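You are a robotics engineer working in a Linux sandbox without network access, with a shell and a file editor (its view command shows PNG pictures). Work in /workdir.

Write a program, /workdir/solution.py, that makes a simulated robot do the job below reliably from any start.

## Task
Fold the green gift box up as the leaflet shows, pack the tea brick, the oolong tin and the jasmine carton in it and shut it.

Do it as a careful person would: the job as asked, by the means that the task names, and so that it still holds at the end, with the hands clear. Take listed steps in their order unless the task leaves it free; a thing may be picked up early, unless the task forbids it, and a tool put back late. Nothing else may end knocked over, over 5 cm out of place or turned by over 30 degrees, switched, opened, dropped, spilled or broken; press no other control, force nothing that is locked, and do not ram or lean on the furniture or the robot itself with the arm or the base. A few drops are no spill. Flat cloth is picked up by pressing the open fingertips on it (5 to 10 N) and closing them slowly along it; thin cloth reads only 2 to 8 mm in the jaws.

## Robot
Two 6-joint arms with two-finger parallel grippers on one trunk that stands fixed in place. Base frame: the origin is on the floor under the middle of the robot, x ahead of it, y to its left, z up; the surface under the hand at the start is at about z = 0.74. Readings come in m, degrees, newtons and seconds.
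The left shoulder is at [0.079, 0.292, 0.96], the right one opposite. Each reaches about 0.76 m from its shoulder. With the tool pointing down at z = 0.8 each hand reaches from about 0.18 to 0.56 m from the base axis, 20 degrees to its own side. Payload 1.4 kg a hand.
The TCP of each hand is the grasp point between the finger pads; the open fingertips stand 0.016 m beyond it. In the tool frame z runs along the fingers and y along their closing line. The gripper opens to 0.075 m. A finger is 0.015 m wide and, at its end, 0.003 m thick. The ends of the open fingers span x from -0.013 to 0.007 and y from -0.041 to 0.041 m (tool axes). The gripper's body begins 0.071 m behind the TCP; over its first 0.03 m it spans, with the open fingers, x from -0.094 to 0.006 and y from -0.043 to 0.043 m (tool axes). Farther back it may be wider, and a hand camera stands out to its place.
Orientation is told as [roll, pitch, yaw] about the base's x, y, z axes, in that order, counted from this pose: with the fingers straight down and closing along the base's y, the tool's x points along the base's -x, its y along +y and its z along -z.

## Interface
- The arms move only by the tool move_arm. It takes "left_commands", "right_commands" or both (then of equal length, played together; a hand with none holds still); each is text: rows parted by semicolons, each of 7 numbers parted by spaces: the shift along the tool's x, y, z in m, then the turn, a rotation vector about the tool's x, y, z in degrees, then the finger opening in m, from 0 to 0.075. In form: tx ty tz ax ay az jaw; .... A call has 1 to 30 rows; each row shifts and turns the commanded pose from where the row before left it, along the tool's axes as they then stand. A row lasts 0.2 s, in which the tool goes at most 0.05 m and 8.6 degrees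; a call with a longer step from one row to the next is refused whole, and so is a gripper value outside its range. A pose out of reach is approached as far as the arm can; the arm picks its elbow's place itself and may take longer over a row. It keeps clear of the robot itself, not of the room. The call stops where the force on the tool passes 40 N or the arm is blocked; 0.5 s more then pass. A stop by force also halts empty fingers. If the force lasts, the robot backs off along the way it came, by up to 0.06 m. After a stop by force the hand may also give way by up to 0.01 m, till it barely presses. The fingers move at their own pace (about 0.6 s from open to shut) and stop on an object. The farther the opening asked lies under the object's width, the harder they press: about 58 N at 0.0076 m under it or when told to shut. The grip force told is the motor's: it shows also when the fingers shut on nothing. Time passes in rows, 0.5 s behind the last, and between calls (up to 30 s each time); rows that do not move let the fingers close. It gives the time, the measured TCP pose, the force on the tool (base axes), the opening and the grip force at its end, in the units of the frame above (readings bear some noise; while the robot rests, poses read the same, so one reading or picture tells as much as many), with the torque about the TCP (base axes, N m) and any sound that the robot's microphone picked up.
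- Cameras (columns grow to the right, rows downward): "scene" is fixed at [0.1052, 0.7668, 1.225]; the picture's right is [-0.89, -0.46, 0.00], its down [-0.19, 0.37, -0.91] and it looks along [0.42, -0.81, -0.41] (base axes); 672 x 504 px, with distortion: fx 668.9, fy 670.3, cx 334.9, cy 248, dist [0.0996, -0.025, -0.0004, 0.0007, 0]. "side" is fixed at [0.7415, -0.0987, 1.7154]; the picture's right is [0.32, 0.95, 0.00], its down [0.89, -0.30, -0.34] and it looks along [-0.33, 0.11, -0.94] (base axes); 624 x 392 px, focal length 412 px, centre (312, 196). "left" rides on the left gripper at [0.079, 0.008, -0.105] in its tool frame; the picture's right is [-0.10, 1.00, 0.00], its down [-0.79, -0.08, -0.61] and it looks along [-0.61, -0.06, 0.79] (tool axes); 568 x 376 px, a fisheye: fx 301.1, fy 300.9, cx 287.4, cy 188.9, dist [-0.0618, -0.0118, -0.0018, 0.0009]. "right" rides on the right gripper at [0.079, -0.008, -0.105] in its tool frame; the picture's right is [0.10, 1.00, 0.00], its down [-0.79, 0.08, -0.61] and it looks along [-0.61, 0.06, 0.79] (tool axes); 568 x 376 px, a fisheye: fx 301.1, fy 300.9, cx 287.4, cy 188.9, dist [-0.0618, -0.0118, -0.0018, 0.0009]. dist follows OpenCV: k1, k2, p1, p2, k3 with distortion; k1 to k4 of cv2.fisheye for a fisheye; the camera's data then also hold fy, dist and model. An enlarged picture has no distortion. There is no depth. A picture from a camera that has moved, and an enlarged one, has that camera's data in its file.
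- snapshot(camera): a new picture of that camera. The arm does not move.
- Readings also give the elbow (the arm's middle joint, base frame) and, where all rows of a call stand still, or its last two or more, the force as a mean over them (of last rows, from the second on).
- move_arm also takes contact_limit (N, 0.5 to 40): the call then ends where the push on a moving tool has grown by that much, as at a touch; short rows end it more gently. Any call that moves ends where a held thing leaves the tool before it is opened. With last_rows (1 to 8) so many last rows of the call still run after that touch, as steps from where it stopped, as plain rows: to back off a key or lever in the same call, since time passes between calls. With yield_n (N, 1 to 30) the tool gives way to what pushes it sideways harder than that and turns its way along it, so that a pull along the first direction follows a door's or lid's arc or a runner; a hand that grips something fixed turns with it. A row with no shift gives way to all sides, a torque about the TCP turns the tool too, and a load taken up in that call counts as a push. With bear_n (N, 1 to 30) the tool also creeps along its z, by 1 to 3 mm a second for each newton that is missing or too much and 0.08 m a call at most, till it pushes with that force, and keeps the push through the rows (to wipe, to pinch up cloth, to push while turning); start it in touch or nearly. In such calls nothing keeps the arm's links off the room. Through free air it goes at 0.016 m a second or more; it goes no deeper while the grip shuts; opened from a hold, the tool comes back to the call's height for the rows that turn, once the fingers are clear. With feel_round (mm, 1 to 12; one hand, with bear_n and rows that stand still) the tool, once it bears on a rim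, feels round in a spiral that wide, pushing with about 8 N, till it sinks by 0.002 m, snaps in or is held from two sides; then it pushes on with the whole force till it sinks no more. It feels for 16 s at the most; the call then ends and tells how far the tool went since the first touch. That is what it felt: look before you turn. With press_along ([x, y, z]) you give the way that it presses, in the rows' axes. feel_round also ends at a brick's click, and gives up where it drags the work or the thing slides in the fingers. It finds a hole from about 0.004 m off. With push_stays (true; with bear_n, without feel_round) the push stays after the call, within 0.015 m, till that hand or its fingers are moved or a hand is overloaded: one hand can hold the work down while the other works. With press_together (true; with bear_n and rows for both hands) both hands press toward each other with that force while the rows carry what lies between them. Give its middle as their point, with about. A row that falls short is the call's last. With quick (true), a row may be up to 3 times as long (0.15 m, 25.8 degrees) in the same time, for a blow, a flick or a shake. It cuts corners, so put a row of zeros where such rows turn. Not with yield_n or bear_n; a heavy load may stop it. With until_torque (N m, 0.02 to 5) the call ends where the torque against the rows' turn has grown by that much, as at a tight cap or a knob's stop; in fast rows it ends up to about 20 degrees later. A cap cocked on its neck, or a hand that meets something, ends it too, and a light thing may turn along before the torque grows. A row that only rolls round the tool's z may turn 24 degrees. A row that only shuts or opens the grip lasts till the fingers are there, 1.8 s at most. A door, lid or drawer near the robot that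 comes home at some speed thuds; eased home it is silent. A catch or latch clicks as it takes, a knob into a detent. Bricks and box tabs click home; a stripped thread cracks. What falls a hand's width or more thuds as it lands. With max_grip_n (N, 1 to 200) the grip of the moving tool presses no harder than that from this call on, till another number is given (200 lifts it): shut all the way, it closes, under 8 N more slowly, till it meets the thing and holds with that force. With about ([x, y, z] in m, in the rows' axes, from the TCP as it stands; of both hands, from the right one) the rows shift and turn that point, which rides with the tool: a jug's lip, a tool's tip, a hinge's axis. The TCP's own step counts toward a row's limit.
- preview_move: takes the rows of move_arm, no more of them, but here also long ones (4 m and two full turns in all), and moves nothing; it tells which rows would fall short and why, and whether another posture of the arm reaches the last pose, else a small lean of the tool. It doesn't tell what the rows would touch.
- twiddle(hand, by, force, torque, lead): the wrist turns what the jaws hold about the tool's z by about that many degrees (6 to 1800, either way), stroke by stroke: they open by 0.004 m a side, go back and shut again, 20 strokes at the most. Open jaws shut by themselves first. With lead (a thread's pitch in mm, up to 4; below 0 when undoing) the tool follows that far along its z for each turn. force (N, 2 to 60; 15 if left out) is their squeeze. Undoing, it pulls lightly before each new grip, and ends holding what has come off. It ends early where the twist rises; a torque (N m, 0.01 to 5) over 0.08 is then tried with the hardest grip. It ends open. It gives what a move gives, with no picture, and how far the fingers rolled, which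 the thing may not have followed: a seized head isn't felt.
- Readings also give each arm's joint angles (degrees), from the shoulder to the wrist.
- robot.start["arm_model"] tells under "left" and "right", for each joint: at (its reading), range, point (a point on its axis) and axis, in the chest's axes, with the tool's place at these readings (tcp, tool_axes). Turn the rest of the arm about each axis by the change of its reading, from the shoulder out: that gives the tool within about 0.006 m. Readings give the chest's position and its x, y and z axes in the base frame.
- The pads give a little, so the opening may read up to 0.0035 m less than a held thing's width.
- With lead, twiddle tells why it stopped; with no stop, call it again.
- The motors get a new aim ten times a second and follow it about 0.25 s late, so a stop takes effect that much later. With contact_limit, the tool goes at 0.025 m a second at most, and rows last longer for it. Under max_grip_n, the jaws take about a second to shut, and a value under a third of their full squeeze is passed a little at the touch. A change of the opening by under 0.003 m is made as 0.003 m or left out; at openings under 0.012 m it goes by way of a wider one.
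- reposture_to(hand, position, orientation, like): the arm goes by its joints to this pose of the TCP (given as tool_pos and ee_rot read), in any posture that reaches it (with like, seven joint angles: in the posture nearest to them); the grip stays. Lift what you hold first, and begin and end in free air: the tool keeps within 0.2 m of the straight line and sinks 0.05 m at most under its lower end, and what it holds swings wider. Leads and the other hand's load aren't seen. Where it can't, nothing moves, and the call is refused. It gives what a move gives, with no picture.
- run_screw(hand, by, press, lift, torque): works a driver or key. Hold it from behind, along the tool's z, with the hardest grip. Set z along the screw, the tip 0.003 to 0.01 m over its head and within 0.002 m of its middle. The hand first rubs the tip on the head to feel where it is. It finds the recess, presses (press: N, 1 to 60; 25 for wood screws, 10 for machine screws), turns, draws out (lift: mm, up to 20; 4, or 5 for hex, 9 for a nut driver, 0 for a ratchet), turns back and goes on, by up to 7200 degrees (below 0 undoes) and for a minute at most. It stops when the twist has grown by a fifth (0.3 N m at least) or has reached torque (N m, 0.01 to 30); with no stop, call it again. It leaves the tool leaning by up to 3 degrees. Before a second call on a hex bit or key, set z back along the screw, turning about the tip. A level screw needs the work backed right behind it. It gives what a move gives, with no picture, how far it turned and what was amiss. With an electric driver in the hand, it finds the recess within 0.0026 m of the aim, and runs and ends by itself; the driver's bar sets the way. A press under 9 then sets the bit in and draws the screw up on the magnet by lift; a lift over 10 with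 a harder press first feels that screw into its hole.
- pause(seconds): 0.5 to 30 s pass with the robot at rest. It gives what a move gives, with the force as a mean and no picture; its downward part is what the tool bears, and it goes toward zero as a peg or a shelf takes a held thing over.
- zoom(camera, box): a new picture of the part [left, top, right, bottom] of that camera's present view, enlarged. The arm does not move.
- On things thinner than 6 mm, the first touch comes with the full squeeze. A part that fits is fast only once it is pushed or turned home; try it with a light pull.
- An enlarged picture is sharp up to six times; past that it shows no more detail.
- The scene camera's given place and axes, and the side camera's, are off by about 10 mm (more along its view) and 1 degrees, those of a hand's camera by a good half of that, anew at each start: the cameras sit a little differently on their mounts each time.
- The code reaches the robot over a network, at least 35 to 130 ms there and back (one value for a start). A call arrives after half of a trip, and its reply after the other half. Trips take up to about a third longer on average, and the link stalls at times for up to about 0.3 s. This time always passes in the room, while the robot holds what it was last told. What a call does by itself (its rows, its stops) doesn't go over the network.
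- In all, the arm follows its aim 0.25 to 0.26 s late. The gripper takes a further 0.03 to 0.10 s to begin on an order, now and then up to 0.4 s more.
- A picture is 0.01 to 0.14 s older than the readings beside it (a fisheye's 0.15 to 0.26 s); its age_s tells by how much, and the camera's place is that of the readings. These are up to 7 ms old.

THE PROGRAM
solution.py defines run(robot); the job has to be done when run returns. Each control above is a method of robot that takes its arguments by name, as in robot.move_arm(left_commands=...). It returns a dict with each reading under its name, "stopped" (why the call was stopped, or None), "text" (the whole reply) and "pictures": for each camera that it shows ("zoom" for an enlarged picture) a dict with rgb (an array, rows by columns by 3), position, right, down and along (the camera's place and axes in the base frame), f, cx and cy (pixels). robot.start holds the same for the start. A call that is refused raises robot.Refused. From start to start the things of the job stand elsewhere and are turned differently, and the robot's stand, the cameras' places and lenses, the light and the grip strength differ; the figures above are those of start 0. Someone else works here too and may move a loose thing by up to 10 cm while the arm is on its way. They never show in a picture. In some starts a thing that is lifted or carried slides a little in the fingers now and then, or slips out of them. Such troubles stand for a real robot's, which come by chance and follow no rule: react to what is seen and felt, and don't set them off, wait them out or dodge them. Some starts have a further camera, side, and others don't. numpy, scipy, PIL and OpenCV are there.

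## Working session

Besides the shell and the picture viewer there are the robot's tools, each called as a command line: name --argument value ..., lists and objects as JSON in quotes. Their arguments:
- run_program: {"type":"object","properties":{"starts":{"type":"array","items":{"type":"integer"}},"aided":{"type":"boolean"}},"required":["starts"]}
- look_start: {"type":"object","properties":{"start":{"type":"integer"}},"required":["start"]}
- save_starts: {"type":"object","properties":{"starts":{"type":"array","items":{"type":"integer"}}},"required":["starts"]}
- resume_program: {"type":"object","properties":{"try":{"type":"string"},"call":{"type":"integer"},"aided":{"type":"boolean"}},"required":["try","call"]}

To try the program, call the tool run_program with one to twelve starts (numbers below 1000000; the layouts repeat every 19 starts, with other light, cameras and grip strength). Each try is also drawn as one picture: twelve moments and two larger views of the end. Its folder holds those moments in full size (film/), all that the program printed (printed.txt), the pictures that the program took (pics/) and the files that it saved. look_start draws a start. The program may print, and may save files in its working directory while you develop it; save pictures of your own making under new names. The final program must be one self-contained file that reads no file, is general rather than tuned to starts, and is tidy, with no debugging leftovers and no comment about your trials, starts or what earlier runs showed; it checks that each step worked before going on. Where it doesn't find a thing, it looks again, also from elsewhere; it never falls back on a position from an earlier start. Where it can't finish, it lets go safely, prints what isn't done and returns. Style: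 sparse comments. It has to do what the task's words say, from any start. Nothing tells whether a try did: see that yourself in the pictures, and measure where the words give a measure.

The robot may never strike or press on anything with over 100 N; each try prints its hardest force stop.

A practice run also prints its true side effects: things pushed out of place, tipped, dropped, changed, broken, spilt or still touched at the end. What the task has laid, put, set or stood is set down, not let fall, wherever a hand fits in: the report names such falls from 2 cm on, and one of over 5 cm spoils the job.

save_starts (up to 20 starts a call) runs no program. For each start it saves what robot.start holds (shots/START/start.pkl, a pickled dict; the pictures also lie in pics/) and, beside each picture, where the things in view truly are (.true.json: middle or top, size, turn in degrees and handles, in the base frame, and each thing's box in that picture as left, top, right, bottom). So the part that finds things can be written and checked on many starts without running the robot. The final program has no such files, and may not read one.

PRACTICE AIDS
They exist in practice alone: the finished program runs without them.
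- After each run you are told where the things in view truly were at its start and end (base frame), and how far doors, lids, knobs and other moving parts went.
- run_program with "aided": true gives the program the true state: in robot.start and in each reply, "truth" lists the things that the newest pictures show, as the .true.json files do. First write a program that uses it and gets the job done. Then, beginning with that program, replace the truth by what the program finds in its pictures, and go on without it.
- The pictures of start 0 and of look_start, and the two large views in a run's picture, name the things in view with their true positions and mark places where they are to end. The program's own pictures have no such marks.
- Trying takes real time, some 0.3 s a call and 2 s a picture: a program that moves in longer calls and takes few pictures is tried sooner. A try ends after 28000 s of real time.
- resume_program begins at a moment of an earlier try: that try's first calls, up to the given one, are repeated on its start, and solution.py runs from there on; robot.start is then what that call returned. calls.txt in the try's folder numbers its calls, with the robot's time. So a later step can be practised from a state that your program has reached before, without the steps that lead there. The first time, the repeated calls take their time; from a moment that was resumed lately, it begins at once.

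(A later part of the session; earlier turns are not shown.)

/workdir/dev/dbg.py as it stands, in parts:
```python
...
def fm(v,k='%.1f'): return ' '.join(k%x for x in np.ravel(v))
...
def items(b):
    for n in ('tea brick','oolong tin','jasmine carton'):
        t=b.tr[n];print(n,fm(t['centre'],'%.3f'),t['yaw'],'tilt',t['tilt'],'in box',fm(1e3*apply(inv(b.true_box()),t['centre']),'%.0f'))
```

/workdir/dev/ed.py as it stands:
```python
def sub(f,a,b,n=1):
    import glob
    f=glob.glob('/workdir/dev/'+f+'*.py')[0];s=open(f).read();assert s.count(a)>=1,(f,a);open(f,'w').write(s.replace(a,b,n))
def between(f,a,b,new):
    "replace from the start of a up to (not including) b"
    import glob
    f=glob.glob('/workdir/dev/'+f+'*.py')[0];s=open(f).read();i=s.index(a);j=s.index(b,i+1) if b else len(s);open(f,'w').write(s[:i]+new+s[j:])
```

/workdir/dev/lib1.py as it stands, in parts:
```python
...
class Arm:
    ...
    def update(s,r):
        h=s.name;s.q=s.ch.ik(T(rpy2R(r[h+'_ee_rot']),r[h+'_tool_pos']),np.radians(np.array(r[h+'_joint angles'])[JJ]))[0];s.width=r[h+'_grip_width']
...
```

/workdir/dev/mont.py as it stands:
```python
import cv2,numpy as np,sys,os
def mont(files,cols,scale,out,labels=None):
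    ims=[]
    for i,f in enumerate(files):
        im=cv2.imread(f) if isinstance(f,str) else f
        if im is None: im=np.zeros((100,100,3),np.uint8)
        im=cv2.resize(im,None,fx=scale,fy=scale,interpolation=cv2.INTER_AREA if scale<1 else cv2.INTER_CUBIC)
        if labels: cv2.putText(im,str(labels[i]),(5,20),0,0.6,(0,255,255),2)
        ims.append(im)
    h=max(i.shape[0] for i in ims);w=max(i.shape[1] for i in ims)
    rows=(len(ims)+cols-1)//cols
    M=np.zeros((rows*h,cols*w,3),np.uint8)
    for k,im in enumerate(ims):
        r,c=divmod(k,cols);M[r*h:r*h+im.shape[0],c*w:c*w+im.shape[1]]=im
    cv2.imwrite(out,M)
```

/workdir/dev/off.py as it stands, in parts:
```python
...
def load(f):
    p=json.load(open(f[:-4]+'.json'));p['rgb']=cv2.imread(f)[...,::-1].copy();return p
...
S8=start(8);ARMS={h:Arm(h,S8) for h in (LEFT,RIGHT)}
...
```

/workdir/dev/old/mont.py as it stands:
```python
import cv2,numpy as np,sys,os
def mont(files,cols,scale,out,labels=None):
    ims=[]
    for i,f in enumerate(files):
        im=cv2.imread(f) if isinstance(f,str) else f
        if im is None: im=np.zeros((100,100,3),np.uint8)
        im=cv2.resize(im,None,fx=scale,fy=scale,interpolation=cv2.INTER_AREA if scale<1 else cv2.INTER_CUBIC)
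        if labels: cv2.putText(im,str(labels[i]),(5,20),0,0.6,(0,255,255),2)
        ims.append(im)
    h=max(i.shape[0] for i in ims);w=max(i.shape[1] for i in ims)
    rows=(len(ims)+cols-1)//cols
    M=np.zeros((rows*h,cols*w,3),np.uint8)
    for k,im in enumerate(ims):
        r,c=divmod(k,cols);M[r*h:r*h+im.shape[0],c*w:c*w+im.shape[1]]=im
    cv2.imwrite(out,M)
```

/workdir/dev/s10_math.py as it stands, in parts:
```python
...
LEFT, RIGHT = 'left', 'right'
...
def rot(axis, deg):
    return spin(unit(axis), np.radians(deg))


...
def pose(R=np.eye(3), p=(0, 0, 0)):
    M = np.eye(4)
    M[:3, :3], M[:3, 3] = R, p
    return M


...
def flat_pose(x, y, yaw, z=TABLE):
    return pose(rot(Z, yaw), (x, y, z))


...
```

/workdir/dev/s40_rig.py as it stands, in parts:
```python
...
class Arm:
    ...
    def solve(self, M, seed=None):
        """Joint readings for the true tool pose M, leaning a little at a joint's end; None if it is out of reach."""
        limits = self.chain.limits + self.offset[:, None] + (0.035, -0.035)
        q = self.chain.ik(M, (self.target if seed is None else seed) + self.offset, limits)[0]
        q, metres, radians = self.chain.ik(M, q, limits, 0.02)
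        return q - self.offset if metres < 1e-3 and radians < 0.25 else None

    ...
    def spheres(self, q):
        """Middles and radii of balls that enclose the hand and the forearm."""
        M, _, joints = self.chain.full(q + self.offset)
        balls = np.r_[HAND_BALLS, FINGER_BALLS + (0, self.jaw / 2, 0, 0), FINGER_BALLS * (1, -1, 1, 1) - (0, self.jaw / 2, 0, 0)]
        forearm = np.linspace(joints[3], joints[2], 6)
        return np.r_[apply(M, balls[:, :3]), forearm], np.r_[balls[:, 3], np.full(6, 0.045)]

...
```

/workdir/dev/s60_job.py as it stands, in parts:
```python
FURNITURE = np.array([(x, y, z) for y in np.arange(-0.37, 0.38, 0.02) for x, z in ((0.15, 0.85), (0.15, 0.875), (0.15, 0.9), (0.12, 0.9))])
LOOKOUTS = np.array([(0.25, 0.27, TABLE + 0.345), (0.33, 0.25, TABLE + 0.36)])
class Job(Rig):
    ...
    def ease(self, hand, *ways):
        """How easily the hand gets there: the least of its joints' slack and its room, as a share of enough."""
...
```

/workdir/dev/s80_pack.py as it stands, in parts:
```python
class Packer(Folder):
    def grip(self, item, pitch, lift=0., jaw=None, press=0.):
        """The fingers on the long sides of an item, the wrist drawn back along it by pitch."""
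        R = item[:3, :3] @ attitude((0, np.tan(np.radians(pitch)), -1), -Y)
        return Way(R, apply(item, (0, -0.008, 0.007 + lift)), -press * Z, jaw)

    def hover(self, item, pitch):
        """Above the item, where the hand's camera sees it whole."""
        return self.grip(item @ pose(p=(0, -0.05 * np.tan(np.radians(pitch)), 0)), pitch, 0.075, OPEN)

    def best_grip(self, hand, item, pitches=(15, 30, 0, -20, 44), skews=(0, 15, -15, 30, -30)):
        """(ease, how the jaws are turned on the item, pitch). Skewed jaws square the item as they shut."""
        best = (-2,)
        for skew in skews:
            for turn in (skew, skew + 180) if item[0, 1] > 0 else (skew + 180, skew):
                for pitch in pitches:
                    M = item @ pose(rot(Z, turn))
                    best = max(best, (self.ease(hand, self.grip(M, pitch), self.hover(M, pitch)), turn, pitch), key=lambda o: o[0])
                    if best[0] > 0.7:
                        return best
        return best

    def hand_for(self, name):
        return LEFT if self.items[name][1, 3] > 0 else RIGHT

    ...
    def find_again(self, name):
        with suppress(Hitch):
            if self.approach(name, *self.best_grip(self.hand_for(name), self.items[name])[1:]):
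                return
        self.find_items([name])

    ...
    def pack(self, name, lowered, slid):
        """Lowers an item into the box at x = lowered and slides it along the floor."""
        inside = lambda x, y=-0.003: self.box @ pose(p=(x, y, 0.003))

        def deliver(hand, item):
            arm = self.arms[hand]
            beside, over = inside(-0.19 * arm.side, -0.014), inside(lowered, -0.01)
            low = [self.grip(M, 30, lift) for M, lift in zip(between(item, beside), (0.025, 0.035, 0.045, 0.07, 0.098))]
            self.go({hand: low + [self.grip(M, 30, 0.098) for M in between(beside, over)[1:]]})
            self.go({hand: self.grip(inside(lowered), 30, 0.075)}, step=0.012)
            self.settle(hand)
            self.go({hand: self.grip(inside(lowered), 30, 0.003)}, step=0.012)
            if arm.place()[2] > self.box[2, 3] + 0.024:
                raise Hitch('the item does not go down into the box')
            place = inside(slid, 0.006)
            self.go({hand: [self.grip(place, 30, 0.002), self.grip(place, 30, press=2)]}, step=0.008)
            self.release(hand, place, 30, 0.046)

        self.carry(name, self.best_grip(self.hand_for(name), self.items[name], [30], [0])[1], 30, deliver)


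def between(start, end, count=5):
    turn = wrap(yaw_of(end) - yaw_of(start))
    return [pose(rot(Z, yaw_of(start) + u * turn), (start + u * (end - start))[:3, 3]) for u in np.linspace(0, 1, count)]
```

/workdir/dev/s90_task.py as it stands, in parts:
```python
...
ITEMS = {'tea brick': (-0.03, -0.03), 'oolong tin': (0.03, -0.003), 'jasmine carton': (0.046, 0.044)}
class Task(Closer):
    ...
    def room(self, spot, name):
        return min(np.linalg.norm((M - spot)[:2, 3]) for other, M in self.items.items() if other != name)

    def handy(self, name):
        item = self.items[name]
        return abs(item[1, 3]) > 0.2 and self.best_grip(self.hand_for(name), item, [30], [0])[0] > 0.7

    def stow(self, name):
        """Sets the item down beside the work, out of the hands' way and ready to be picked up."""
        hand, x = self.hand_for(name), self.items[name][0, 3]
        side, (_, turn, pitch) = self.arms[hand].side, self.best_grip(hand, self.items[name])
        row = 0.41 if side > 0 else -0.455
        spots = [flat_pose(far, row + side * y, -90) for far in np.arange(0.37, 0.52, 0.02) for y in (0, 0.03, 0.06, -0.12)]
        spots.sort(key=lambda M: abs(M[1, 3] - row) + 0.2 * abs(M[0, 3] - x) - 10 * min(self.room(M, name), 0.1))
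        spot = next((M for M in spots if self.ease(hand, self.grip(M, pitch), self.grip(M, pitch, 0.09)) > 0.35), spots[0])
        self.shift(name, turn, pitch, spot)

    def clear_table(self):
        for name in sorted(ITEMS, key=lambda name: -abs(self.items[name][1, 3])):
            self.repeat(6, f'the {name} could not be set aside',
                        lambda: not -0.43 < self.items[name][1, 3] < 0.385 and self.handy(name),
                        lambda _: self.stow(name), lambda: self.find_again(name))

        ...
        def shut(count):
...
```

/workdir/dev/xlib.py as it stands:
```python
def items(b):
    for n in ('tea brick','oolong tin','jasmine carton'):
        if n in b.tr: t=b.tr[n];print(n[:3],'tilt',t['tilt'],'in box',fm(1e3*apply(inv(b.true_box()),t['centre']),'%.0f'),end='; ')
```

```bash
cd /workdir/dev; ls ../runs | tail -12; cat tr.sh; R=$(ls -d ../runs/078*start34*); cat $R/printed.txt | cut -c1-3000 | tail -20; cat t45.py; cat off.py
```

```text
076_start5
076_start8
077_start20
077_start25
078_start24
078_start28
078_start30
078_start31
078_start33
078_start34
078_start36
078_start37
#!/bin/bash
# tr.sh RUNNAME [from to]; angles are shown only when they change
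d=$(ls -d /workdir/runs/$1* | sort | tail -1); python3 - $d/trace.txt ${2:-0} ${3:-99999} <<'Q'
import sys,re
last={};box=''
for l in open(sys.argv[1]):
    if '|' not in l: continue
    a,b=l.rstrip().split('|');n=int(a.split()[0][1:]);ch=[]
    for k,v in re.findall(r'(\w+)=(-?\d+)',b):
        if abs(last.get(k,0)-int(v))>1: ch.append(k+'='+v);last[k]=int(v)
    m=re.search(r'BOX.*? t\d+',b);bx=m.group(0) if m and m.group(0)!=box else '';box=m.group(0) if m else box
    if int(sys.argv[2])<=n<=int(sys.argv[3]) and (' park' not in a or ch or bx): print(re.sub(r'fold_|_wall','',a).replace('-0 ','0 ')+'|',bx,*ch)
Q
#34 found(5) tea -13 2 ool -10 -1 jas -4 11; #34 take tea 0/15; #47 take ool 0/15; #159 377 -3 -179 fix -8 2 -0; misfit 0.6 5 sights 2/0.4 2/0.2
#175 tuck=5; #191 tuck=14; #208 back=58 tuck=16; #236 back=88 Lbe=-19 Rbe=-18; #252 front=5 tuck=14; #268 front=14 back=76; #284 front=21; #310 front=88 Lfe=-11 Rfe=-12 Lbe=-15 Rbe=-15; #323 365 1 -90; #348 372 11 -87 Rfe=24 Rbe=90; #367 front=78 Rfe=89; #392 Lfe=89 Lbe=92; #441 front=89 back=86 Rout=91 Rtop=83 Rinn=96; #445 click, click; #452; #482 click, click; #492 376 10 -88 back=90 Lout=90 Ltop=84 Linn=96; #492 take tea 0/30; #511; in -34 5; #511 take ool 0/30; #530; in -5 8; #530 take jas 0/30; #540 right hand out of reach, approached as far as the arm can: row 5 (row 5: the arm would meet the robot's body; short by 0.018 m and; #553; #556 take jas 0/30; #563 right hand out of reach, approached as far as the arm can: row 5 (row 5: the arm would meet the robot's body; short by 0.017 m and; #576; #579 take jas 0/30; #586 right hand out of reach, approached as far as the arm can: row 5 (row 5: the arm would meet the robot's body; short by 0.025 m and; #599; #602 take jas 0/30; #609 right hand out of reach, approached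 as far as the arm can: row 5 (row 5: the arm would meet the robot's body; short by 0.021 m and; #622; #625 take jas 0/30; #632 right hand out of reach, approached as far as the arm can: row 5 (row 5: the arm would meet the robot's body; short by 0.024 m and; #645; #648 take jas 0/30; #655 right hand out of reach, approached as far as the arm can: row 5 (row 5: the arm would meet the robot's body; short by 0.021 m and; #668; #671 take jas 0/30; #678 right hand out of reach, approached as far as the arm can: row 5 (row 5: the arm would meet the robot's body; short by 0.018 m and; #691; GIVEUP the jasmine carton is not in the box [('main', 1942), ('<lambda>', 1835), ('pack_item', 1892), ('pack_item', 1805), ('repeat', 1695)]
from off import *
j=Task(type('R',(),dict(start=S8)))
for h,row in ((LEFT,.41),(RIGHT,-.455)):
    print(h,[round(j.best_grip(h,flat_pose(x,row,-90),[30],[0])[0],2) for x in np.arange(.33,.56,.02)])
    a=j.arms[h];print([round(j.ease(h,j.lookout(h,e)),2) for e in LOOKOUTS],[round(j.ease(h,Way(DOWN,(x,y*a.side,TABLE+.25))),2) for y,x in ((0.38, 0.3), (0.38, 0.48), (0.14, 0.3), (0.14, 0.48))])
    print([round(j.ease(h,j.grip(flat_pose(.365,y*a.side,-90),30,.101)),2) for y in (-.05,0,.1,.19)])
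for i in range(19):
    T={}
    for f in glob.glob(f'/workdir/shots/{i}/pics/*.true.json'):
        x=json.load(open(f));x=x if isinstance(x,list) else x.get('things',x.get('truth'));T.update({t['name']:t for t in x})
    print(i,*['%.1f %d/%d |'%j.best_grip(LEFT if T[n]['centre'][1]>0 else RIGHT,flat_pose(*T[n]['centre'][:2],T[n]['yaw'])) for n in ITEMS],end='   ')
# offline: solution parts + collision model
import glob,pickle,json,os,sys
for f in sorted(glob.glob('/workdir/dev/s[0-9]*_*.py')): exec(open(f).read())
exec(open('/workdir/dev/dbg.py').read());exec(open('/workdir/dev/xlib.py').read())
from scipy.spatial import cKDTree,ConvexHull
from mont import mont
def ik2(r): return r[0],r[1]+.2*r[2]
def load(f):
    p=json.load(open(f[:-4]+'.json'));p['rgb']=cv2.imread(f)[...,::-1].copy();return p
def rundir(n=None):
    return sorted(glob.glob('/workdir/runs/*'),key=lambda s:int(os.path.basename(s).split('_')[0]))[-1] if n is None else glob.glob(f'/workdir/runs/{n:03d}_*')[0]
def pics(n,kind=''): return sorted(glob.glob(rundir(n)+f'/pics/*{kind}.png'),key=lambda s:int(os.path.basename(s).split('_')[0]))
def getlog(n=None): return pickle.load(open(rundir(n)+'/log.pkl','rb'))
def start(i): return pickle.load(open(f'/workdir/shots/{i}/start.pkl','rb'))
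def hullpts(V,d=0.005):
    V=np.array(V,float);H=ConvexHull(V);out=[]
    for s in H.simplices:
        a,b,c=V[s];n=int(max(np.linalg.norm(b-a),np.linalg.norm(c-a),np.linalg.norm(c-b))/d)+1
        out+=[a+(b-a)*i/n+(c-a)*j/n for i in range(n+1) for j in range(n+1-i)]
    out=np.array(out);_,k=np.unique(np.round(out/(d*0.5)).astype(int),axis=0,return_index=True)
    return np.r_[out[k],V]
def cyl(a,b,r,d=0.008):
    a,b=np.array(a,float),np.array(b,float);z=unit(b-a);x=unit(np.cross(z,[.3,.5,.8]));y=np.cross(z,x);t=np.arange(0,6.283,d/r)
    ring=np.outer(np.cos(t),x)+np.outer(np.sin(t),y)
    return np.concatenate([p+ring*r for p in np.linspace(a,b,int(np.linalg.norm(b-a)/d)+2)]+[p+ring[::2]*r*k for p in (a,b) for k in (.3,.65)])
def box3(x,y,z): return [(a,b,c) for a in x for b in y for c in z]
TH=lambda z:np.interp(16-z,[0,26,60,71],[2.4,6.5,21,22])
def fing(poly): return hullpts([(x/1e3,y/1e3,z/1e3) for x,z in poly for y in (0,TH(z))],0.003)
FING=np.r_[fing([(5.5,16),(-6,16),(-38,-10),(6,-10)]),fing([(6,-10),(-38,-10),(-60,-27),(-60,-55),(7,-55)]),fing([(-60,-27),(-94,-39),(-94,-55),(-60,-55)])]
BODY=np.r_[hullpts(box3((-.094,.006),(-.043,.043),(-.055,-.082)),.007),cyl((-.044,0,-.082),(-.044,0,-.195),.029),cyl((-.02,0,-.118),(.08,0,-.118),.005,.005),
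   hullpts(np.array(box3((-.012,.012),(-.012,.012),(-.012,.012)))@rot(Y,38).T+(.087,0,-.116),.006)]
def handpts(M,jaw): return apply(M,np.r_[FING+(0,jaw/2,0),FING*(1,-1,1)-(0,jaw/2,0),BODY])
def armpts(ch,q,jaw):
    M,J,P=ch.full(q);A=J[3:].T;c=apply(M,(-.044,0,-.165));up=unit(P[3]-c);f=unit(P[3]-P[2]);n=np.cross(f,A[3]);
    return np.r_[handpts(M,jaw),cyl(c+A[4]*np.sign(A[4]@(P[4]-c))*0.028,c+A[4]*np.sign(A[4]@(P[4]-c))*0.068,.031),cyl(c+unit(P[4]-c)*.045,P[3]+unit(P[4]-c)*.02,.025),
        cyl(P[3]-A[3]*.036,P[3]+A[3]*.036,.032),cyl(P[2]+n*.045,P[3],.033,.012),cyl(P[1],P[2],.04,.015)]
def paneldist(P,ang):
    "P in box frame -> {panel: signed distance}"
    F=panel_frames(ang);out={}
    for n,(_,_,_,poly) in PANELS.items():
        Q=apply(inv(F[n]),P);dz=np.abs(Q[:,2]-HALF)-HALF;k=dz<0.03
        if not k.any(): continue
        Q=Q[k,:2];a=poly.astype(float);e=np.roll(a,-1,0)-a;t=np.clip(((Q[:,None]-a)*e).sum(2)/(e*e).sum(1),0,1)
        d=np.linalg.norm(Q[:,None]-a-t[...,None]*e,axis=2).min(1)
        y0,y1=a[:,1],(a+e)[:,1];cr=((y0>Q[:,1:])!=(y1>Q[:,1:]))&(Q[:,:1]<a[:,0]+e[:,0]*(Q[:,1:]-y0)/np.where(e[:,1]==0,1,e[:,1]))
        d=np.where(cr.sum(1)%2==1,-d,d);z=dz[k]
        out[n]=np.where((d<0)&(z<0),np.maximum(d,z),np.hypot(np.maximum(d,0),np.maximum(z,0))).min()
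    return out
def trunkdist(P):
    d=np.maximum(np.abs(P-(0.06,0,0.875))-(0.09,0.37,0.025),0);return np.linalg.norm(d,axis=1).min()
S8=start(8);ARMS={h:Arm(h,S8) for h in (LEFT,RIGHT)}
def check(B,ways,ang={},tag='',near=0.006,quiet=False):
    pts={};o=[];res={}
    for h,w in ways.items():
        a=ARMS[h];q,miss=ik2(a.chain.ik(w.pose,a.target))
        if miss>1e-3: q,miss=ik2(a.chain.ik(w.pose,a.chain.rest))
        if miss>1e-3: o.append(f'{h[0]} UNREACH {miss*1e3:.0f} q {fm(np.degrees(q),"%.0f")}');res[h]=None;continue
        a.target=q;P=armpts(a.chain,q,w.jaw or 0);qc=q+a.lead(q,w.force,w.at);pts[h]=np.r_[P,armpts(a.chain,qc,w.jaw or 0)] if w.force.any() else P;mar=np.degrees(np.minimum(qc-a.chain.limits[:,0],a.chain.limits[:,1]-qc))
        nb=len(FING)*2;D=paneldist(apply(inv(B),P[:nb+len(BODY)]),ang);tr=trunkdist(pts[h][np.linalg.norm(pts[h][:,:2]-(.07,.3*a.side),axis=1)>.11]);zb=P[nb:,2].min()-TABLE
        res[h]=dict(q=q,mar=mar,D=D,trunk=tr,zb=zb,zf=P[:nb,2].min()-TABLE)
        o.append(f'{h[0]} q {fm(np.degrees(q),"%.0f")} mar {mar.min():.0f} trunk {tr*1e3:.0f} z {res[h]["zf"]*1e3:.0f}/{zb*1e3:.0f} xmax {P[:,0].max():.2f} '+' '.join(f'{short(n)}:{d*1e3:.0f}' for n,d in D.items() if d<near))
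    if len(pts)==2: res['gap']=cKDTree(pts[LEFT]).query(pts[RIGHT][::3])[0].min();o.append('gap %.0f'%(1e3*res['gap']))
    if not quiet: print(tag,' | '.join(o))
    return res
def draw(B,ways,ang,eye=(-.3,-.35,.3),size=420):
    e=np.array(eye);z=unit(np.array([0,0.02,.05])-e);x=unit(np.cross(z,Z));C=pose(np.c_[x,np.cross(z,x),z],e);im=np.full((size,size,3),235,np.uint8);items=[]
    pr=lambda P:(lambda Q:(Q[:,:2]/Q[:,2:]*size*1.3+size/2,Q[:,2]))(apply(inv(C),P));F=panel_frames(ang)
    for n,(_,_,_,poly) in PANELS.items():
        g=np.stack(np.meshgrid(np.arange(poly[:,0].min(),poly[:,0].max(),.0012),np.arange(poly[:,1].min(),poly[:,1].max(),.0012)),-1).reshape(-1,2)
        d=np.array([cv2.pointPolygonTest(poly,(float(a),float(b)),True) for a,b in g]);g=g[d>=0];d=d[d>=0]
        uv,dep=pr(apply(F[n],np.c_[g,np.full(len(g),HALF)]));sh=90+110*abs(F[n][:3,2]@unit([.3,-.5,.8]))
        items+=[(b,tuple(a.astype(int)),(60,sh,60) if dd>.0012 else (0,40,0)) for a,b,dd in zip(uv,dep,d)]
    for h,w in ways.items():
        a=ARMS[h];q,_=a.chain.ik(w.pose,a.target);uv,dep=pr(apply(inv(B),armpts(a.chain,q,w.jaw or 0)))
        items+=[(b,tuple(a.astype(int)),(200,60,60) if h==LEFT else (60,60,200)) for a,b in zip(uv,dep) if b>0.05]
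    for _,p,c in sorted(items,key=lambda t:-t[0]): cv2.circle(im,p,1,c,-1)
    return im
```

```bash
cd /workdir/dev; ./tr.sh 078_start34 530 556; ls ../runs/078_start34 ../runs/078_start34/film; python3 - <<'P'
import pickle
L=pickle.load(open('/workdir/runs/078_start34/log.pkl','rb'))
for e in L['log']:
    if e['n'] in (540,): print(e['reply']['text']);print(e['args'])
P
python3 t45.py
```

```text
#531 approach:1473 r 489 -151 84 f 0 1 -2 g75 | 
#534 approach:1473 r 504 -157 85 f 0 2 -3 g75 | 
#537 carry:1497 r 499 -130 12 f 0 2 -6 g72 | 
#538 carry:1498 r 497 -129 7 f 0 2 -5 g72 | 
#539 carry:1499 r 497 -130 6 f 0 2 -5 g38 | 
#540 deliver:1535 r 412 -100 45 f 0 0 0 g38 STOP | 
#542 carry:1511 r 409 -103 108 f 0 -1 2 g38 | 
#543 bring:1515 r 495 -130 107 f 0 0 0 g38 | 
#544 bring:1516 r 493 -132 7 f 0 0 -3 g38 | 
#545 release:1488 r 498 -128 8 f 0 0 -1 g66 | 
#546 release:1489 r 496 -130 95 f 0 -1 2 g66 | 
#554 approach:1473 r 500 -143 85 f 1 1 -3 g74 | 
../runs/078_start34:
calls.txt
film
film.png
log.pkl
pics
printed.txt
solution.py
trace.txt

../runs/078_start34/film:
00_0s.png
01_33s.png
02_82s.png
03_120s.png
04_176s.png
05_278s.png
06_387s.png
07_598s.png
08_704s.png
09_829s.png
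10_1025s.png
11_1157s.png
clock: 946.5
left_tool_pos: [0.3418, 0.1961, 1.0074]
left_ee_rot: [-41.8, -5.5, -1.8]
left_contact_force: [1.3, -0.3, 1.0]
left_wrist_torque: [-0.01, -0.02, -0.02]
left_grip_width: 0.0745
left_finger_force: 0.1
left_joint angles: [-1.1, 9.1, 0.0, 97.4, 70.6, 48.0, -3.9]
left_elbow: [0.1221, 0.3009, 1.2209]
right_tool_pos: [0.284, -0.4129, 0.8015]
right_ee_rot: [-1.2, -28.8, 12.0]
right_contact_force: [1.5, -2.2, -1.2]
right_wrist_torque: [0.02, -0.02, 0.07]
right_grip_width: 0.0385
right_finger_force: 31.7
right_joint angles: [-32.9, 0.2, 0.0, 151.5, 6.3, 71.0, -40.8]
right_elbow: [0.0769, -0.3111, 1.2239]
right hand out of reach, approached as far as the arm can: row 5 (row 5: the arm would meet the robot's body; short by 0.018 m and 1.0 degrees)
right joints allow a turn about the tool's z of: [0.0, -80.0]
chest position: [0.0, -0.0001, 0.9602]
chest axes: [[1.0, 0.0, 0.0], [0.0, 1.0, 0.0], [0.0, 0.0, 1.0]]
{'right_commands': '-0.012457 -0.001503 -0.026066 0.323831 0.157907 -0.339995 0.000000;-0.018252 0.021502 0.004689 0.740931 0.314943 1.111015 0.000000;-0.015506 0.023162 0.003684 0.802891 -0.229057 1.217100 0.000000;-0.012592 0.024419 0.002760 0.734032 -0.771941 1.352723 0.000000;-0.015793 0.022720 0.004518 0.657579 0.434208 1.083276 0.000000;-0.014084 0.024634 0.002969 0.721040 -0.286214 1.239858 0.000000;-0.012034 0.026427 0.001440 0.582733 -0.983075 1.446636 0.000000;-0.012224 0.016938 0.000087 0.426640 0.316208 0.899270 0.000000;-0.011379 0.018613 -0.000996 0.460656 -0.002761 0.918415 0.000000;-0.010293 0.020182 -0.002144 0.435313 -0.319868 0.953143 0.000000;-0.008991 0.021606 -0.003353 0.351908 -0.625603 1.003204 0.000000;-0.011601 0.017660 -0.001299 0.417839 0.199825 0.953908 0.000000;-0.010340 0.019195 -0.002204 0.432212 0.009446 0.927449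 0.000000;-0.008914 0.020560 -0.003167 0.419152 -0.182742 0.908057 0.000000;-0.007348 0.021736 -0.004186 0.378523 -0.373268 0.895831 0.000000;-0.000231 0.018241 0.000135 -0.080186 0.003277 0.038775 0.000000;0.000789 0.018639 -0.000197 -0.086952 -0.078243 0.023287 0.000000;-0.000197 0.018200 0.000134 -0.074264 0.006524 0.032742 0.000000;0.000880 0.018560 -0.000121 -0.080260 -0.058609 0.018650 0.000000;-0.000170 0.018180 0.000139 -0.067320 0.008182 0.026840 0.000000;0.000943 0.018455 -0.000056 -0.072480 -0.042543 0.015102 0.000000;-0.000149 0.018178 0.000149 -0.060276 0.008845 0.021647 0.000000;0.000985 0.018334 -0.000001 -0.064579 -0.030068 0.012369 0.000000'}
left [np.float64(0.66), np.float64(0.84), 1, 1, 1, 1, 1, 1, 1, 1, 1, 1]
[1, np.float64(0.23)] [np.float64(0.75), np.float64(0.23), np.float64(0.62), np.float64(0.23)]
[1, 1, 1, 1]
right [1, 1, 1, 1, 1, 1, 1, 1, 1, 1, 1, 1]
[1, np.float64(0.23)] [np.float64(0.75), np.float64(0.23), np.float64(0.62), np.float64(0.23)]
[1, 1, 1, 1]
0 1.0 180/15 | 1.0 0/15 | 1.0 180/15 |   1 1.0 0/15 | 1.0 0/15 | 1.0 180/15 |   2 1.0 180/-20 | 1.0 180/0 | 1.0 0/15 |   3 1.0 0/15 | 1.0 0/15 | 1.0 0/15 |   4 1.0 180/-20 | 1.0 180/15 | 1.0 180/-20 |   5 1.0 180/15 | 0.8 180/0 | 1.0 180/15 |   6 1.0 0/15 | 1.0 0/15 | 1.0 0/15 |   7 0.9 0/0 | 1.0 180/15 | 1.0 0/15 |   8 1.0 0/15 | 1.0 180/15 | 1.0 0/15 |   9 1.0 180/15 | 1.0 0/15 | 1.0 0/0 |   10 1.0 180/15 | 1.0 0/15 | 0.8 195/-20 |   11 1.0 0/15 | 1.0 180/15 | 1.0 180/15 |   12 1.0 0/15 | 1.0 180/15 | 1.0 0/15 |   13 1.0 180/15 | 1.0 180/15 | 1.0 0/15 |   14 1.0 180/15 | 1.0 180/15 | 1.0 0/15 |   15 1.0 0/15 | 1.0 0/15 | 1.0 0/15 |   16 1.0 0/15 | 0.8 15/0 | 1.0 180/15 |   17 1.0 0/-20 | 1.0 180/15 | 1.0 0/15 |   18 1.0 15/44 | 1.0 180/15 | 1.0 0/15 |   
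```

```bash
cd /workdir/dev; cat > t50.py <<'P'
from off import *
j=Task(type('R',(),dict(start=S8)))
tree=cKDTree(FURNITURE)
import itertools
rows=[]
for d in sorted(glob.glob('/workdir/runs/*')):
    if int(os.path.basename(d)[:3])<40 or not os.path.exists(d+'/log.pkl'): continue
    try: L=pickle.load(open(d+'/log.pkl','rb'))
    except Exception as e: continue
    for e in L['log']:
        t=e['reply']['text']
        if "robot's body" in t or 'other arm' in t or 'out of reach' in t:
            l=[x for x in t.split('\n') if 'out of reach' in x]
            for x in l:
                h=x.split()[0];a=j.arms[h];a.offset=np.zeros(6);a.jaw=e['arms'][h]['width'];m,r=a.spheres(e['arms'][h]['q']);g=tree.query(m)[0]-r
                print(os.path.basename(d),e['n'],h,fm(e['reply'][h+'_tool_pos'],'%.3f'),fm(e['reply'][h+'_ee_rot'],'%.0f'),'room %.3f'%g.min(),g.argmin(),x.split('(')[1][:90])
P
python3 t50.py | tail -40
```

```text
074_start0 688 right 0.351 0.074 0.852 3 -3 88 room 0.143 28 row 3: the arm would meet the other arm; short by 0.006 m and 0.0 degrees)
074_start0 690 right 0.352 0.075 0.852 3 -3 88 room 0.143 28 row 1: the arm would meet the other arm; short by 0.013 m and 1.0 degrees)
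074_start16 642 right 0.354 0.070 0.878 2 -2 84 room 0.141 28 row 13: the arm would meet the other arm; short by 0.023 m and 6.0 degrees)
074_start16 643 right 0.350 0.070 0.875 2 -2 84 room 0.143 28 row 1: the arm would meet the other arm; short by 0.031 m and 6.0 degrees)
074_start16 644 right 0.350 0.070 0.875 2 -2 84 room 0.143 28 row 1: the arm would meet the other arm; short by 0.03 m and 6.0 degrees)
074_start16 646 right 0.350 0.071 0.876 2 -2 84 room 0.144 28 row 1: the arm would meet the other arm; short by 0.013 m and 1.0 degrees)
074_start16 653 right 0.378 0.091 0.887 0 -10 82 room 0.134 28 row 12: the arm would meet the other arm; short by 0.013 m and 3.0 degrees)
074_start16 654 right 0.379 0.091 0.887 0 -10 82 room 0.135 28 row 1: the arm would meet the other arm; short by 0.026 m and 5.0 degrees)
074_start16 655 right 0.379 0.091 0.887 0 -10 82 room 0.135 28 row 1: the arm would meet the other arm; short by 0.023 m and 5.0 degrees)
074_start16 657 right 0.382 0.095 0.890 -0 -11 83 room 0.128 28 row 1: the arm would meet the other arm; short by 0.012 m and 1.0 degrees)
074_start7 606 right 0.395 0.078 0.864 -2 -1 117 room 0.129 28 row 4: the arm would meet the other arm; short by 0.017 m and 1.0 degrees)
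074_start7 608 right 0.395 0.078 0.865 -2 -1 117 room 0.129 28 row 1: the arm would meet the other arm; short by 0.014 m and 1.0 degrees)
076_start13 17 right 0.379 0.055 0.852 -13 2 120 room 0.122 16 row 9: the arm would meet the other arm; short by 0.01 m and 8.0 degrees)
076_start13 18 right 0.379 0.056 0.852 -13 2 120 room 0.121 16 row 1: the arm would meet the other arm; short by 0.01 m and 7.0 degrees)
076_start3 12 left 0.352 -0.035 0.859 12 8 -123 room 0.091 22 row 1: the arm would meet the other arm; short by 0.007 m and 7.0 degrees)
076_start3 13 left 0.352 -0.035 0.859 12 8 -123 room 0.091 22 row 1: the arm would meet the other arm; short by 0.005 m and 7.0 degrees)
076_start3 14 left 0.352 -0.035 0.859 12 8 -123 room 0.091 22 row 1: the arm would meet the other arm; short by 0.005 m and 8.0 degrees)
076_start3 15 left 0.352 -0.035 0.859 12 8 -123 room 0.091 22 row 1: the arm would meet the other arm; short by 0.007 m and 7.0 degrees)
076_start3 18 left 0.249 0.031 0.793 9 -33 -65 room 0.005 10 row 8: the arm would meet the robot's body; short by 0.01 m and 7.0 degrees)
076_start3 67 left 0.278 0.083 0.768 -25 -7 3 room 0.009 10 row 2: the arm would meet the robot's body; short by 0.009 m and 1.0 degrees)
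076_start3 78 left 0.278 0.084 0.763 -25 -6 3 room 0.008 10 row 2: the arm would meet the robot's body; short by 0.007 m and 1.0 degrees)
076_start3 89 left 0.282 0.080 0.762 -25 -6 3 room 0.012 10 row 3: the arm would meet the robot's body; short by 0.009 m and 1.0 degrees)
076_start3 100 left 0.284 0.082 0.761 -24 -7 3 room 0.013 10 row 3: the arm would meet the robot's body; short by 0.005 m and 1.0 degrees)
076_start3 111 left 0.283 0.079 0.762 -25 -7 3 room 0.012 10 row 3: the arm would meet the robot's body; short by 0.01 m and 1.0 degrees)
076_start3 122 left 0.283 0.088 0.762 -24 -7 4 room 0.011 10 row 3: the arm would meet the robot's body; short by 0.008 m and 1.0 degrees)
076_start3 133 left 0.283 0.085 0.761 -24 -6 3 room 0.012 10 row 3: the arm would meet the robot's body; short by 0.007 m and 1.0 degrees)
076_start3 144 left 0.280 0.082 0.762 -24 -6 3 room 0.010 10 row 2: the arm would meet the robot's body; short by 0.003 m and 0.0 degrees)
076_start3 155 left 0.283 0.083 0.762 -24 -7 3 room 0.012 10 row 3: the arm would meet the robot's body; short by 0.009 m and 1.0 degrees)
076_start8 60 right 0.290 -0.148 0.755 24 -5 0 room 0.023 10 row 19: the arm would meet the robot's body; short by 0.009 m and 0.0 degrees)
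077_start20 13 left 0.400 -0.115 0.824 7 -9 -87 room 0.108 28 row 5: the arm would meet the other arm; short by 0.011 m and 8.0 degrees)
077_start25 13 left 0.367 -0.092 0.834 9 -14 -89 room 0.146 22 row 5: the arm would meet the other arm; short by 0.008 m and 8.0 degrees)
077_start25 14 left 0.367 -0.092 0.834 9 -14 -89 room 0.146 22 row 1: the arm would meet the other arm; short by 0.005 m and 7.0 degrees)
077_start25 117 left 0.391 -0.053 0.858 11 4 -94 room 0.160 28 row 5: the arm would meet the other arm; short by 0.009 m and 7.0 degrees)
078_start34 540 right 0.284 -0.413 0.801 -1 -29 12 room 0.048 10 row 5: the arm would meet the robot's body; short by 0.018 m and 1.0 degrees)
078_start34 563 right 0.283 -0.411 0.803 -0 -29 11 room 0.047 10 row 5: the arm would meet the robot's body; short by 0.017 m and 1.0 degrees)
078_start34 586 right 0.285 -0.411 0.798 0 -29 12 room 0.048 10 row 5: the arm would meet the robot's body; short by 0.025 m and 1.0 degrees)
078_start34 609 right 0.280 -0.411 0.799 -0 -29 12 room 0.048 10 row 5: the arm would meet the robot's body; short by 0.021 m and 1.0 degrees)
078_start34 632 right 0.279 -0.412 0.799 -0 -29 12 room 0.048 10 row 5: the arm would meet the robot's body; short by 0.024 m and 1.0 degrees)
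078_start34 655 right 0.274 -0.411 0.800 -0 -29 12 room 0.048 10 row 5: the arm would meet the robot's body; short by 0.021 m and 1.0 degrees)
078_start34 678 right 0.275 -0.412 0.797 0 -29 12 room 0.048 10 row 5: the arm would meet the robot's body; short by 0.018 m and 1.0 degrees)
```

```bash
cd /workdir/dev; cp -r /workdir/dev /workdir/bak2 2>/dev/null; cat ed.py; cat > e1.py <<'P'
from ed import *
sub('s60',"np.arange(-0.37, 0.38, 0.02)","np.arange(-0.41, 0.42, 0.02)")
between('s80',"    def best_grip(","    def hand_for(",'''    def best_grip(self, hand, item, goal=None, pitches=(15, 30, 0, -20, 44), skews=(0, 15, -15, 30, -30)):
        """(ease, how the jaws are turned on the item, pitch), also on the way to the goal. Skewed jaws square the item as they shut."""
        best = (-2,)
        for skew in skews:
            for turn in (skew, skew + 180) if item[0, 1] > 0 else (skew + 180, skew):
                for pitch in pitches:
                    M = item @ pose(rot(Z, turn))
                    path = [] if goal is None else [self.grip(N, pitch, 0.04) for N in between(M, goal)]
                    best = max(best, (self.ease(hand, self.grip(M, pitch), self.hover(M, pitch), *path), turn, pitch), key=lambda o: o[0])
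                    if best[0] > 0.7:
                        return best
        return best

    def packing_grip(self, name):
        hand = self.hand_for(name)
        return self.best_grip(hand, self.items[name], flat_pose(0.365, 0.19 * self.arms[hand].side, -90), [30], [0])

''')
sub('s80',"self.best_grip(self.hand_for(name), self.items[name], [30], [0])[1], 30, deliver)","*self.packing_grip(name)[1:], deliver)")
between('s90',"    def handy(","    def clear_table(",'''    def handy(self, name):
        return abs(self.items[name][1, 3]) > 0.2 and self.packing_grip(name)[0] > 0.7

    def stow(self, name):
        """Sets the item down beside the work, out of the hands' way and ready to be picked up."""
        hand, item = self.hand_for(name), self.items[name]
        side, options = self.arms[hand].side, []
        row = 0.41 if side > 0 else -0.455
        spots = [flat_pose(far, row + side * y, -90) for far in np.arange(0.37, 0.52, 0.02) for y in (0, 0.03, 0.06, -0.12)]
        spots.sort(key=lambda M: abs(M[1, 3] - row) + 0.2 * abs(M[0, 3] - item[0, 3]) - 10 * min(self.room(M, name), 0.1))
        for spot in spots[:5]:
            options.append((*self.best_grip(hand, item, spot), spot))
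            if options[-1][0] > 0.35:
                break
        self.shift(name, *max(options, key=lambda option: option[0])[1:])

''')
P
python3 e1.py; cat > t51.py <<'P'
from off import *
import time
j=Task(type('R',(),dict(start=S8)))
for h,row in ((LEFT,.41),(RIGHT,-.455)):
    o=[]
    for x in np.arange(.33,.56,.02):
        j.items={'a':flat_pose(x,row,-90)};o.append(j.packing_grip('a')[0])
    print(h,fm(o,'%.2f'))
for i in range(19):
    T={}
    for f in glob.glob(f'/workdir/shots/{i}/pics/*.true.json'):
        x=json.load(open(f));x=x if isinstance(x,list) else x.get('things',x.get('truth'));T.update({t['name']:t for t in x})
    j.items={n:flat_pose(*T[n]['centre'][:2],T[n]['yaw']) for n in ITEMS};o=[];t=time.time()
    def shift(name,turn,pitch,spot):
        e=j.best_grip(j.hand_for(name),j.items[name],spot)[0];o.append('%s %d/%d>%s e%.2f'%(fm(j.items[name][:2,3]*100,'%.0f'),turn,pitch,fm(spot[:2,3]*100,'%.0f'),e));j.items[name]=spot
    j.shift=shift
    for name in sorted(ITEMS, key=lambda name: -abs(j.items[name][1, 3])):
        if not -0.43 < j.items[name][1, 3] < 0.385 and j.handy(name): o.append(fm(j.items[name][:2,3]*100,'%.0f')+' stays')
        else: j.stow(name)
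    print(i,' | '.join(o),'%.1fs'%(time.time()-t))
P
python3 t51.py
```

```text
def sub(f,a,b,n=1):
    import glob
    f=glob.glob('/workdir/dev/'+f+'*.py')[0];s=open(f).read();assert s.count(a)>=1,(f,a);open(f,'w').write(s.replace(a,b,n))
def between(f,a,b,new):
    "replace from the start of a up to (not including) b"
    import glob
    f=glob.glob('/workdir/dev/'+f+'*.py')[0];s=open(f).read();i=s.index(a);j=s.index(b,i+1) if b else len(s);open(f,'w').write(s[:i]+new+s[j:])
left -0.45 0.06 0.71 1.00 1.00 1.00 1.00 1.00 1.00 1.00 1.00 1.00
right 0.64 0.98 1.00 1.00 1.00 1.00 1.00 1.00 1.00 1.00 1.00 1.00
0 49 31 180/15>49 41 e1.00 | 36 -28 180/15>37 -46 e1.00 | 44 22 0/15>39 41 e1.00 0.1s
1 46 -50 stays | 40 28 0/15>39 41 e1.00 | 42 20 0/15>49 41 e1.00 0.1s
2 27 40 180/-20>37 41 e1.00 | 30 26 180/0>47 41 e1.00 | 43 -25 0/15>43 -46 e1.00 0.3s
3 39 -37 0/15>39 -46 e1.00 | 50 20 0/15>49 41 e1.00 | 39 18 0/15>39 41 e1.00 0.2s
4 36 47 stays | 24 31 180/-20>45 41 e0.23 | 26 -30 180/-20>37 -46 e1.00 5.7s
5 60 38 165/15>51 41 e0.77 | 38 36 180/15>39 41 e1.00 | 43 -24 180/15>43 -46 e1.00 3.5s
6 47 -43 stays | 49 21 0/15>49 41 e1.00 | 31 18 0/15>37 41 e1.00 0.1s
7 52 42 stays | 29 39 0/0>37 41 e0.78 | 51 -27 0/15>51 -46 e1.00 0.2s
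8 34 34 180/15>37 41 e1.00 | 62 31 0/15>51 41 e1.00 | 61 -30 0/15>51 -46 e1.00 0.2s
9 35 38 180/15>37 41 e1.00 | 32 -30 0/0>37 -46 e1.00 | 49 23 0/15>49 41 e1.00 0.2s
10 28 28 0/15>37 41 e1.00 | 23 -26 195/-20>37 -46 e0.83 | 54 24 180/15>51 41 e1.00 1.0s
11 32 44 stays | 37 -31 180/15>37 -46 e1.00 | 44 24 0/15>45 41 e1.00 0.1s
12 55 -30 0/15>51 -46 e1.00 | 54 26 0/15>51 41 e1.00 | 65 22 180/15>41 41 e1.00 0.3s
13 37 45 stays | 40 36 180/15>47 41 e1.00 | 34 -18 0/15>37 -46 e1.00 0.1s
14 36 35 180/15>37 41 e1.00 | 46 31 180/15>47 41 e1.00 | 31 -16 0/15>37 -46 e1.00 0.2s
15 28 -49 0/15>37 -46 e1.00 | 38 29 0/15>37 41 e1.00 | 50 22 0/15>49 41 e1.00 0.2s
16 48 -37 180/15>49 -46 e1.00 | 37 32 0/15>37 41 e1.00 | 62 28 195/15>51 41 e0.99 2.2s
17 38 38 180/15>37 41 e1.00 | 28 35 -15/0>47 41 e0.84 | 33 -22 0/15>37 -46 e1.00 1.0s
18 42 -41 0/15>41 -46 e1.00 | 50 24 180/15>49 41 e1.00 | 68 8 15/44>39 41 e1.00 1.1s
```

```bash
cd /workdir/dev; cat > t52.py <<'P'
from off import *
j=Task(type('R',(),dict(start=S8)))
T={}
for f in glob.glob(f'/workdir/shots/4/pics/*.true.json'):
    x=json.load(open(f));x=x if isinstance(x,list) else x.get('things',x.get('truth'));T.update({t['name']:t for t in x})
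for n in ITEMS: print(n,T[n]['centre'],T[n]['yaw'])
it=[flat_pose(*T[n]['centre'][:2],T[n]['yaw']) for n in ITEMS if abs(T[n]['centre'][1]-.31)<.02][0]
tree=cKDTree(FURNITURE);a=j.arms[LEFT]
for turn in (0,180):
  for pitch in (15,0,-20):
    M=it@pose(rot(Z,turn));o=[]
    for w in [j.grip(M,pitch),j.hover(M,pitch)]+[j.grip(N,pitch,.04) for N in between(M,flat_pose(.45,.41,-90))]:
        q=a.solve(w.pose,a.chain.rest)
        if q is None: o.append('--');continue
        m,r=a.spheres(q);o.append('%.2f/%.2f'%(np.abs(q[:,None]-a.chain.limits).min()/.15,(tree.query(m)[0]-r).min()/.03))
    print(turn,pitch,o)
P
python3 t52.py; grep -l "" ../runs/07*start4/printed.txt | tail -1 | xargs head -c 600
```

```text
tea brick [0.244, 0.307, 0.75] 79.0
oolong tin [0.358, 0.473, 0.751] 177.0
jasmine carton [0.255, -0.301, 0.751] 59.0
0 15 ['--', '--', '--', '0.23/1.95', '5.02/4.38', '6.50/4.49', '6.85/5.10']
0 0 ['--', '--', '--', '0.86/1.55', '5.99/4.42', '5.14/5.28', '4.12/6.16']
0 -20 ['--', '0.23/-0.76', '--', '2.62/1.27', '4.92/4.51', '2.10/6.61', '0.23/6.14']
180 15 ['1.49/0.04', '2.30/0.31', '1.97/-0.43', '3.28/0.04', '4.77/1.69', '6.41/3.39', '6.85/5.10']
180 0 ['3.22/-0.49', '4.01/1.11', '3.56/-0.05', '5.02/1.13', '5.84/2.77', '5.11/4.46', '4.12/6.16']
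180 -20 ['5.56/0.98', '3.49/2.70', '4.59/1.46', '3.90/2.95', '3.02/4.57', '1.83/6.23', '0.23/6.14']
fix -8.0 2.9 -0.4
#101 359 4 -174 ; #101 placed 351 7 740 -174.0 fix -8.0 2.9 -0.4 misfit 0.8 10
#116 358 12 -175 tuck=6; #131 tuck=14; #147 back=56; #174 back=88 Lbe=-16 Rbe=-16; #189 front=6; #204 front=15 back=74; #219 front=24; #243 357 8 -177 front=88 Lfe=-12 Rfe=-12 Lbe=-12 Rbe=-12; #255 373 -2 -91 ; #279 front=76 Rfe=87 Rbe=88; #303 Lfe=89 Lbe=90; #351 373 -2 -93 front=90 back=85 Rout=90 Rtop=77 Rinn=102; #355 click, click; #361 back=88 Rtop=89 Rinn=90; #389 click, click; #398 373 -5 -94 Lout=90 Ltop=81 Linn=99; #415 ; #434 ; #453 371 -9 -93 ; #477 369 -8 -95 tuck=8 Rwin=93; #499 368 -7
```

```bash
cd /workdir/dev; cat > e1.py <<'P'
from ed import *
between('s80',"    def best_grip(","    def hand_for(",'''    def grips(self, name, pitches=(15, 30, 0, -20, 44), skews=(0, 15, -15, 30, -30)):
        """(ease, how the jaws are turned on the item, pitch), the plainest first. Skewed jaws square the item as they shut."""
        item = self.items[name]
        for skew in skews:
            for turn in (skew, skew + 180) if item[0, 1] > 0 else (skew + 180, skew):
                M = item @ pose(rot(Z, turn))
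                for pitch in pitches:
                    yield self.ease(self.hand_for(name), self.grip(M, pitch), self.hover(M, pitch)), turn, pitch

    def way_to(self, spot, name, ease, turn, pitch):
        """The grip with its ease over the whole way to the spot."""
        path = between(self.items[name] @ pose(rot(Z, turn)), spot)
        return min(ease, self.ease(self.hand_for(name), *[self.grip(M, pitch, 0.04) for M in path])), turn, pitch, spot

    def packing_grip(self, name):
        beside = flat_pose(0.365, np.copysign(0.19, self.items[name][1, 3]), -90)
        return first_good((self.way_to(beside, name, *grip) for grip in self.grips(name, [30], [0])), 0.7)[:3]

''')
sub('s80',"*self.best_grip(self.hand_for(name), self.items[name])[1:]","*first_good(self.grips(name), 0.7)[1:]")
sub('s80',"def between(start",'''def first_good(options, enough):
    """The first option whose leading score is enough, or else the best."""
    tried = []
    for option in options:
        if option[0] > enough:
            return option
        tried.append(option)
    return max(tried, key=lambda option: option[0])


def between(start''')
between('s90',"        hand, item = self.hand_for(name), self.items[name]\n","    def clear_table(",'''        x, y, _ = self.items[name][:3, 3]
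        row = 0.41 if y > 0 else -0.455
        spots = [flat_pose(far, row + np.sign(row) * out, -90) for far in np.arange(0.37, 0.52, 0.02) for out in (0, 0.03, 0.06, -0.12)]
        spots.sort(key=lambda M: abs(M[1, 3] - row) + 0.2 * abs(M[0, 3] - x) - 10 * min(self.room(M, name), 0.1))
        grips = sorted(self.grips(name), key=lambda grip: -min(grip[0], 0.7))[:4]
        self.shift(name, *first_good((self.way_to(spot, name, *grip) for spot in spots for grip in grips), min(grips[0][0] - 0.01, 0.35))[1:])

''')
P
python3 e1.py; sed -i 's/e=j.best_grip(j.hand_for(name),j.items\[name\],spot)\[0\]/e=j.way_to(spot,name,1,turn,pitch)[0]/' t51.py; python3 t51.py
```

```text
left -0.45 0.06 0.71 1.00 1.00 1.00 1.00 1.00 1.00 1.00 1.00 1.00
right 0.64 0.98 1.00 1.00 1.00 1.00 1.00 1.00 1.00 1.00 1.00 1.00
0 49 31 180/15>49 41 e1.00 | 36 -28 180/15>37 -46 e1.00 | 44 22 0/15>39 41 e1.00 1.6s
1 46 -50 stays | 40 28 0/15>39 41 e1.00 | 42 20 0/15>49 41 e1.00 1.0s
2 27 40 180/-20>37 41 e1.00 | 30 26 180/0>47 41 e1.00 | 43 -25 0/15>43 -46 e1.00 1.6s
3 39 -37 0/15>39 -46 e1.00 | 50 20 0/15>49 41 e1.00 | 39 18 0/15>39 41 e1.00 1.6s
4 36 47 stays | 24 31 180/-20>43 41 e0.72 | 26 -30 180/-20>37 -46 e1.00 1.5s
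5 60 38 180/0>51 41 e0.48 | 38 36 180/15>39 41 e1.00 | 43 -24 180/15>43 -46 e1.00 2.7s
6 47 -43 stays | 49 21 0/15>49 41 e1.00 | 31 18 0/15>37 41 e1.00 1.1s
7 52 42 stays | 29 39 0/0>37 41 e0.90 | 51 -27 0/15>51 -46 e1.00 1.1s
8 34 34 180/15>37 41 e1.00 | 62 31 0/15>51 41 e1.00 | 61 -30 0/15>51 -46 e1.00 2.6s
9 35 38 180/15>37 41 e1.00 | 32 -30 0/0>37 -46 e1.00 | 49 23 0/15>49 41 e1.00 1.6s
10 28 28 0/15>37 41 e1.00 | 23 -26 195/-20>37 -46 e0.83 | 54 24 180/15>51 41 e1.00 1.4s
11 32 44 stays | 37 -31 180/15>37 -46 e1.00 | 44 24 0/15>45 41 e1.00 0.7s
12 55 -30 0/15>51 -46 e1.00 | 54 26 0/15>51 41 e1.00 | 65 22 180/15>41 41 e1.00 2.0s
13 37 45 stays | 40 36 180/15>47 41 e1.00 | 34 -18 0/15>37 -46 e1.00 1.0s
14 36 35 180/15>37 41 e1.00 | 46 31 180/15>47 41 e1.00 | 31 -16 0/15>37 -46 e1.00 1.4s
15 28 -49 0/15>37 -46 e1.00 | 38 29 0/15>37 41 e1.00 | 50 22 0/15>49 41 e1.00 1.1s
16 48 -37 180/15>49 -46 e1.00 | 37 32 0/15>37 41 e1.00 | 62 28 15/0>51 41 e0.42 2.8s
17 38 38 180/15>37 41 e1.00 | 28 35 -15/0>47 41 e0.96 | 33 -22 0/15>37 -46 e1.00 1.6s
18 42 -41 0/15>41 -46 e1.00 | 50 24 180/15>49 41 e1.00 | 68 8 15/44>39 41 e1.00 2.4s
```

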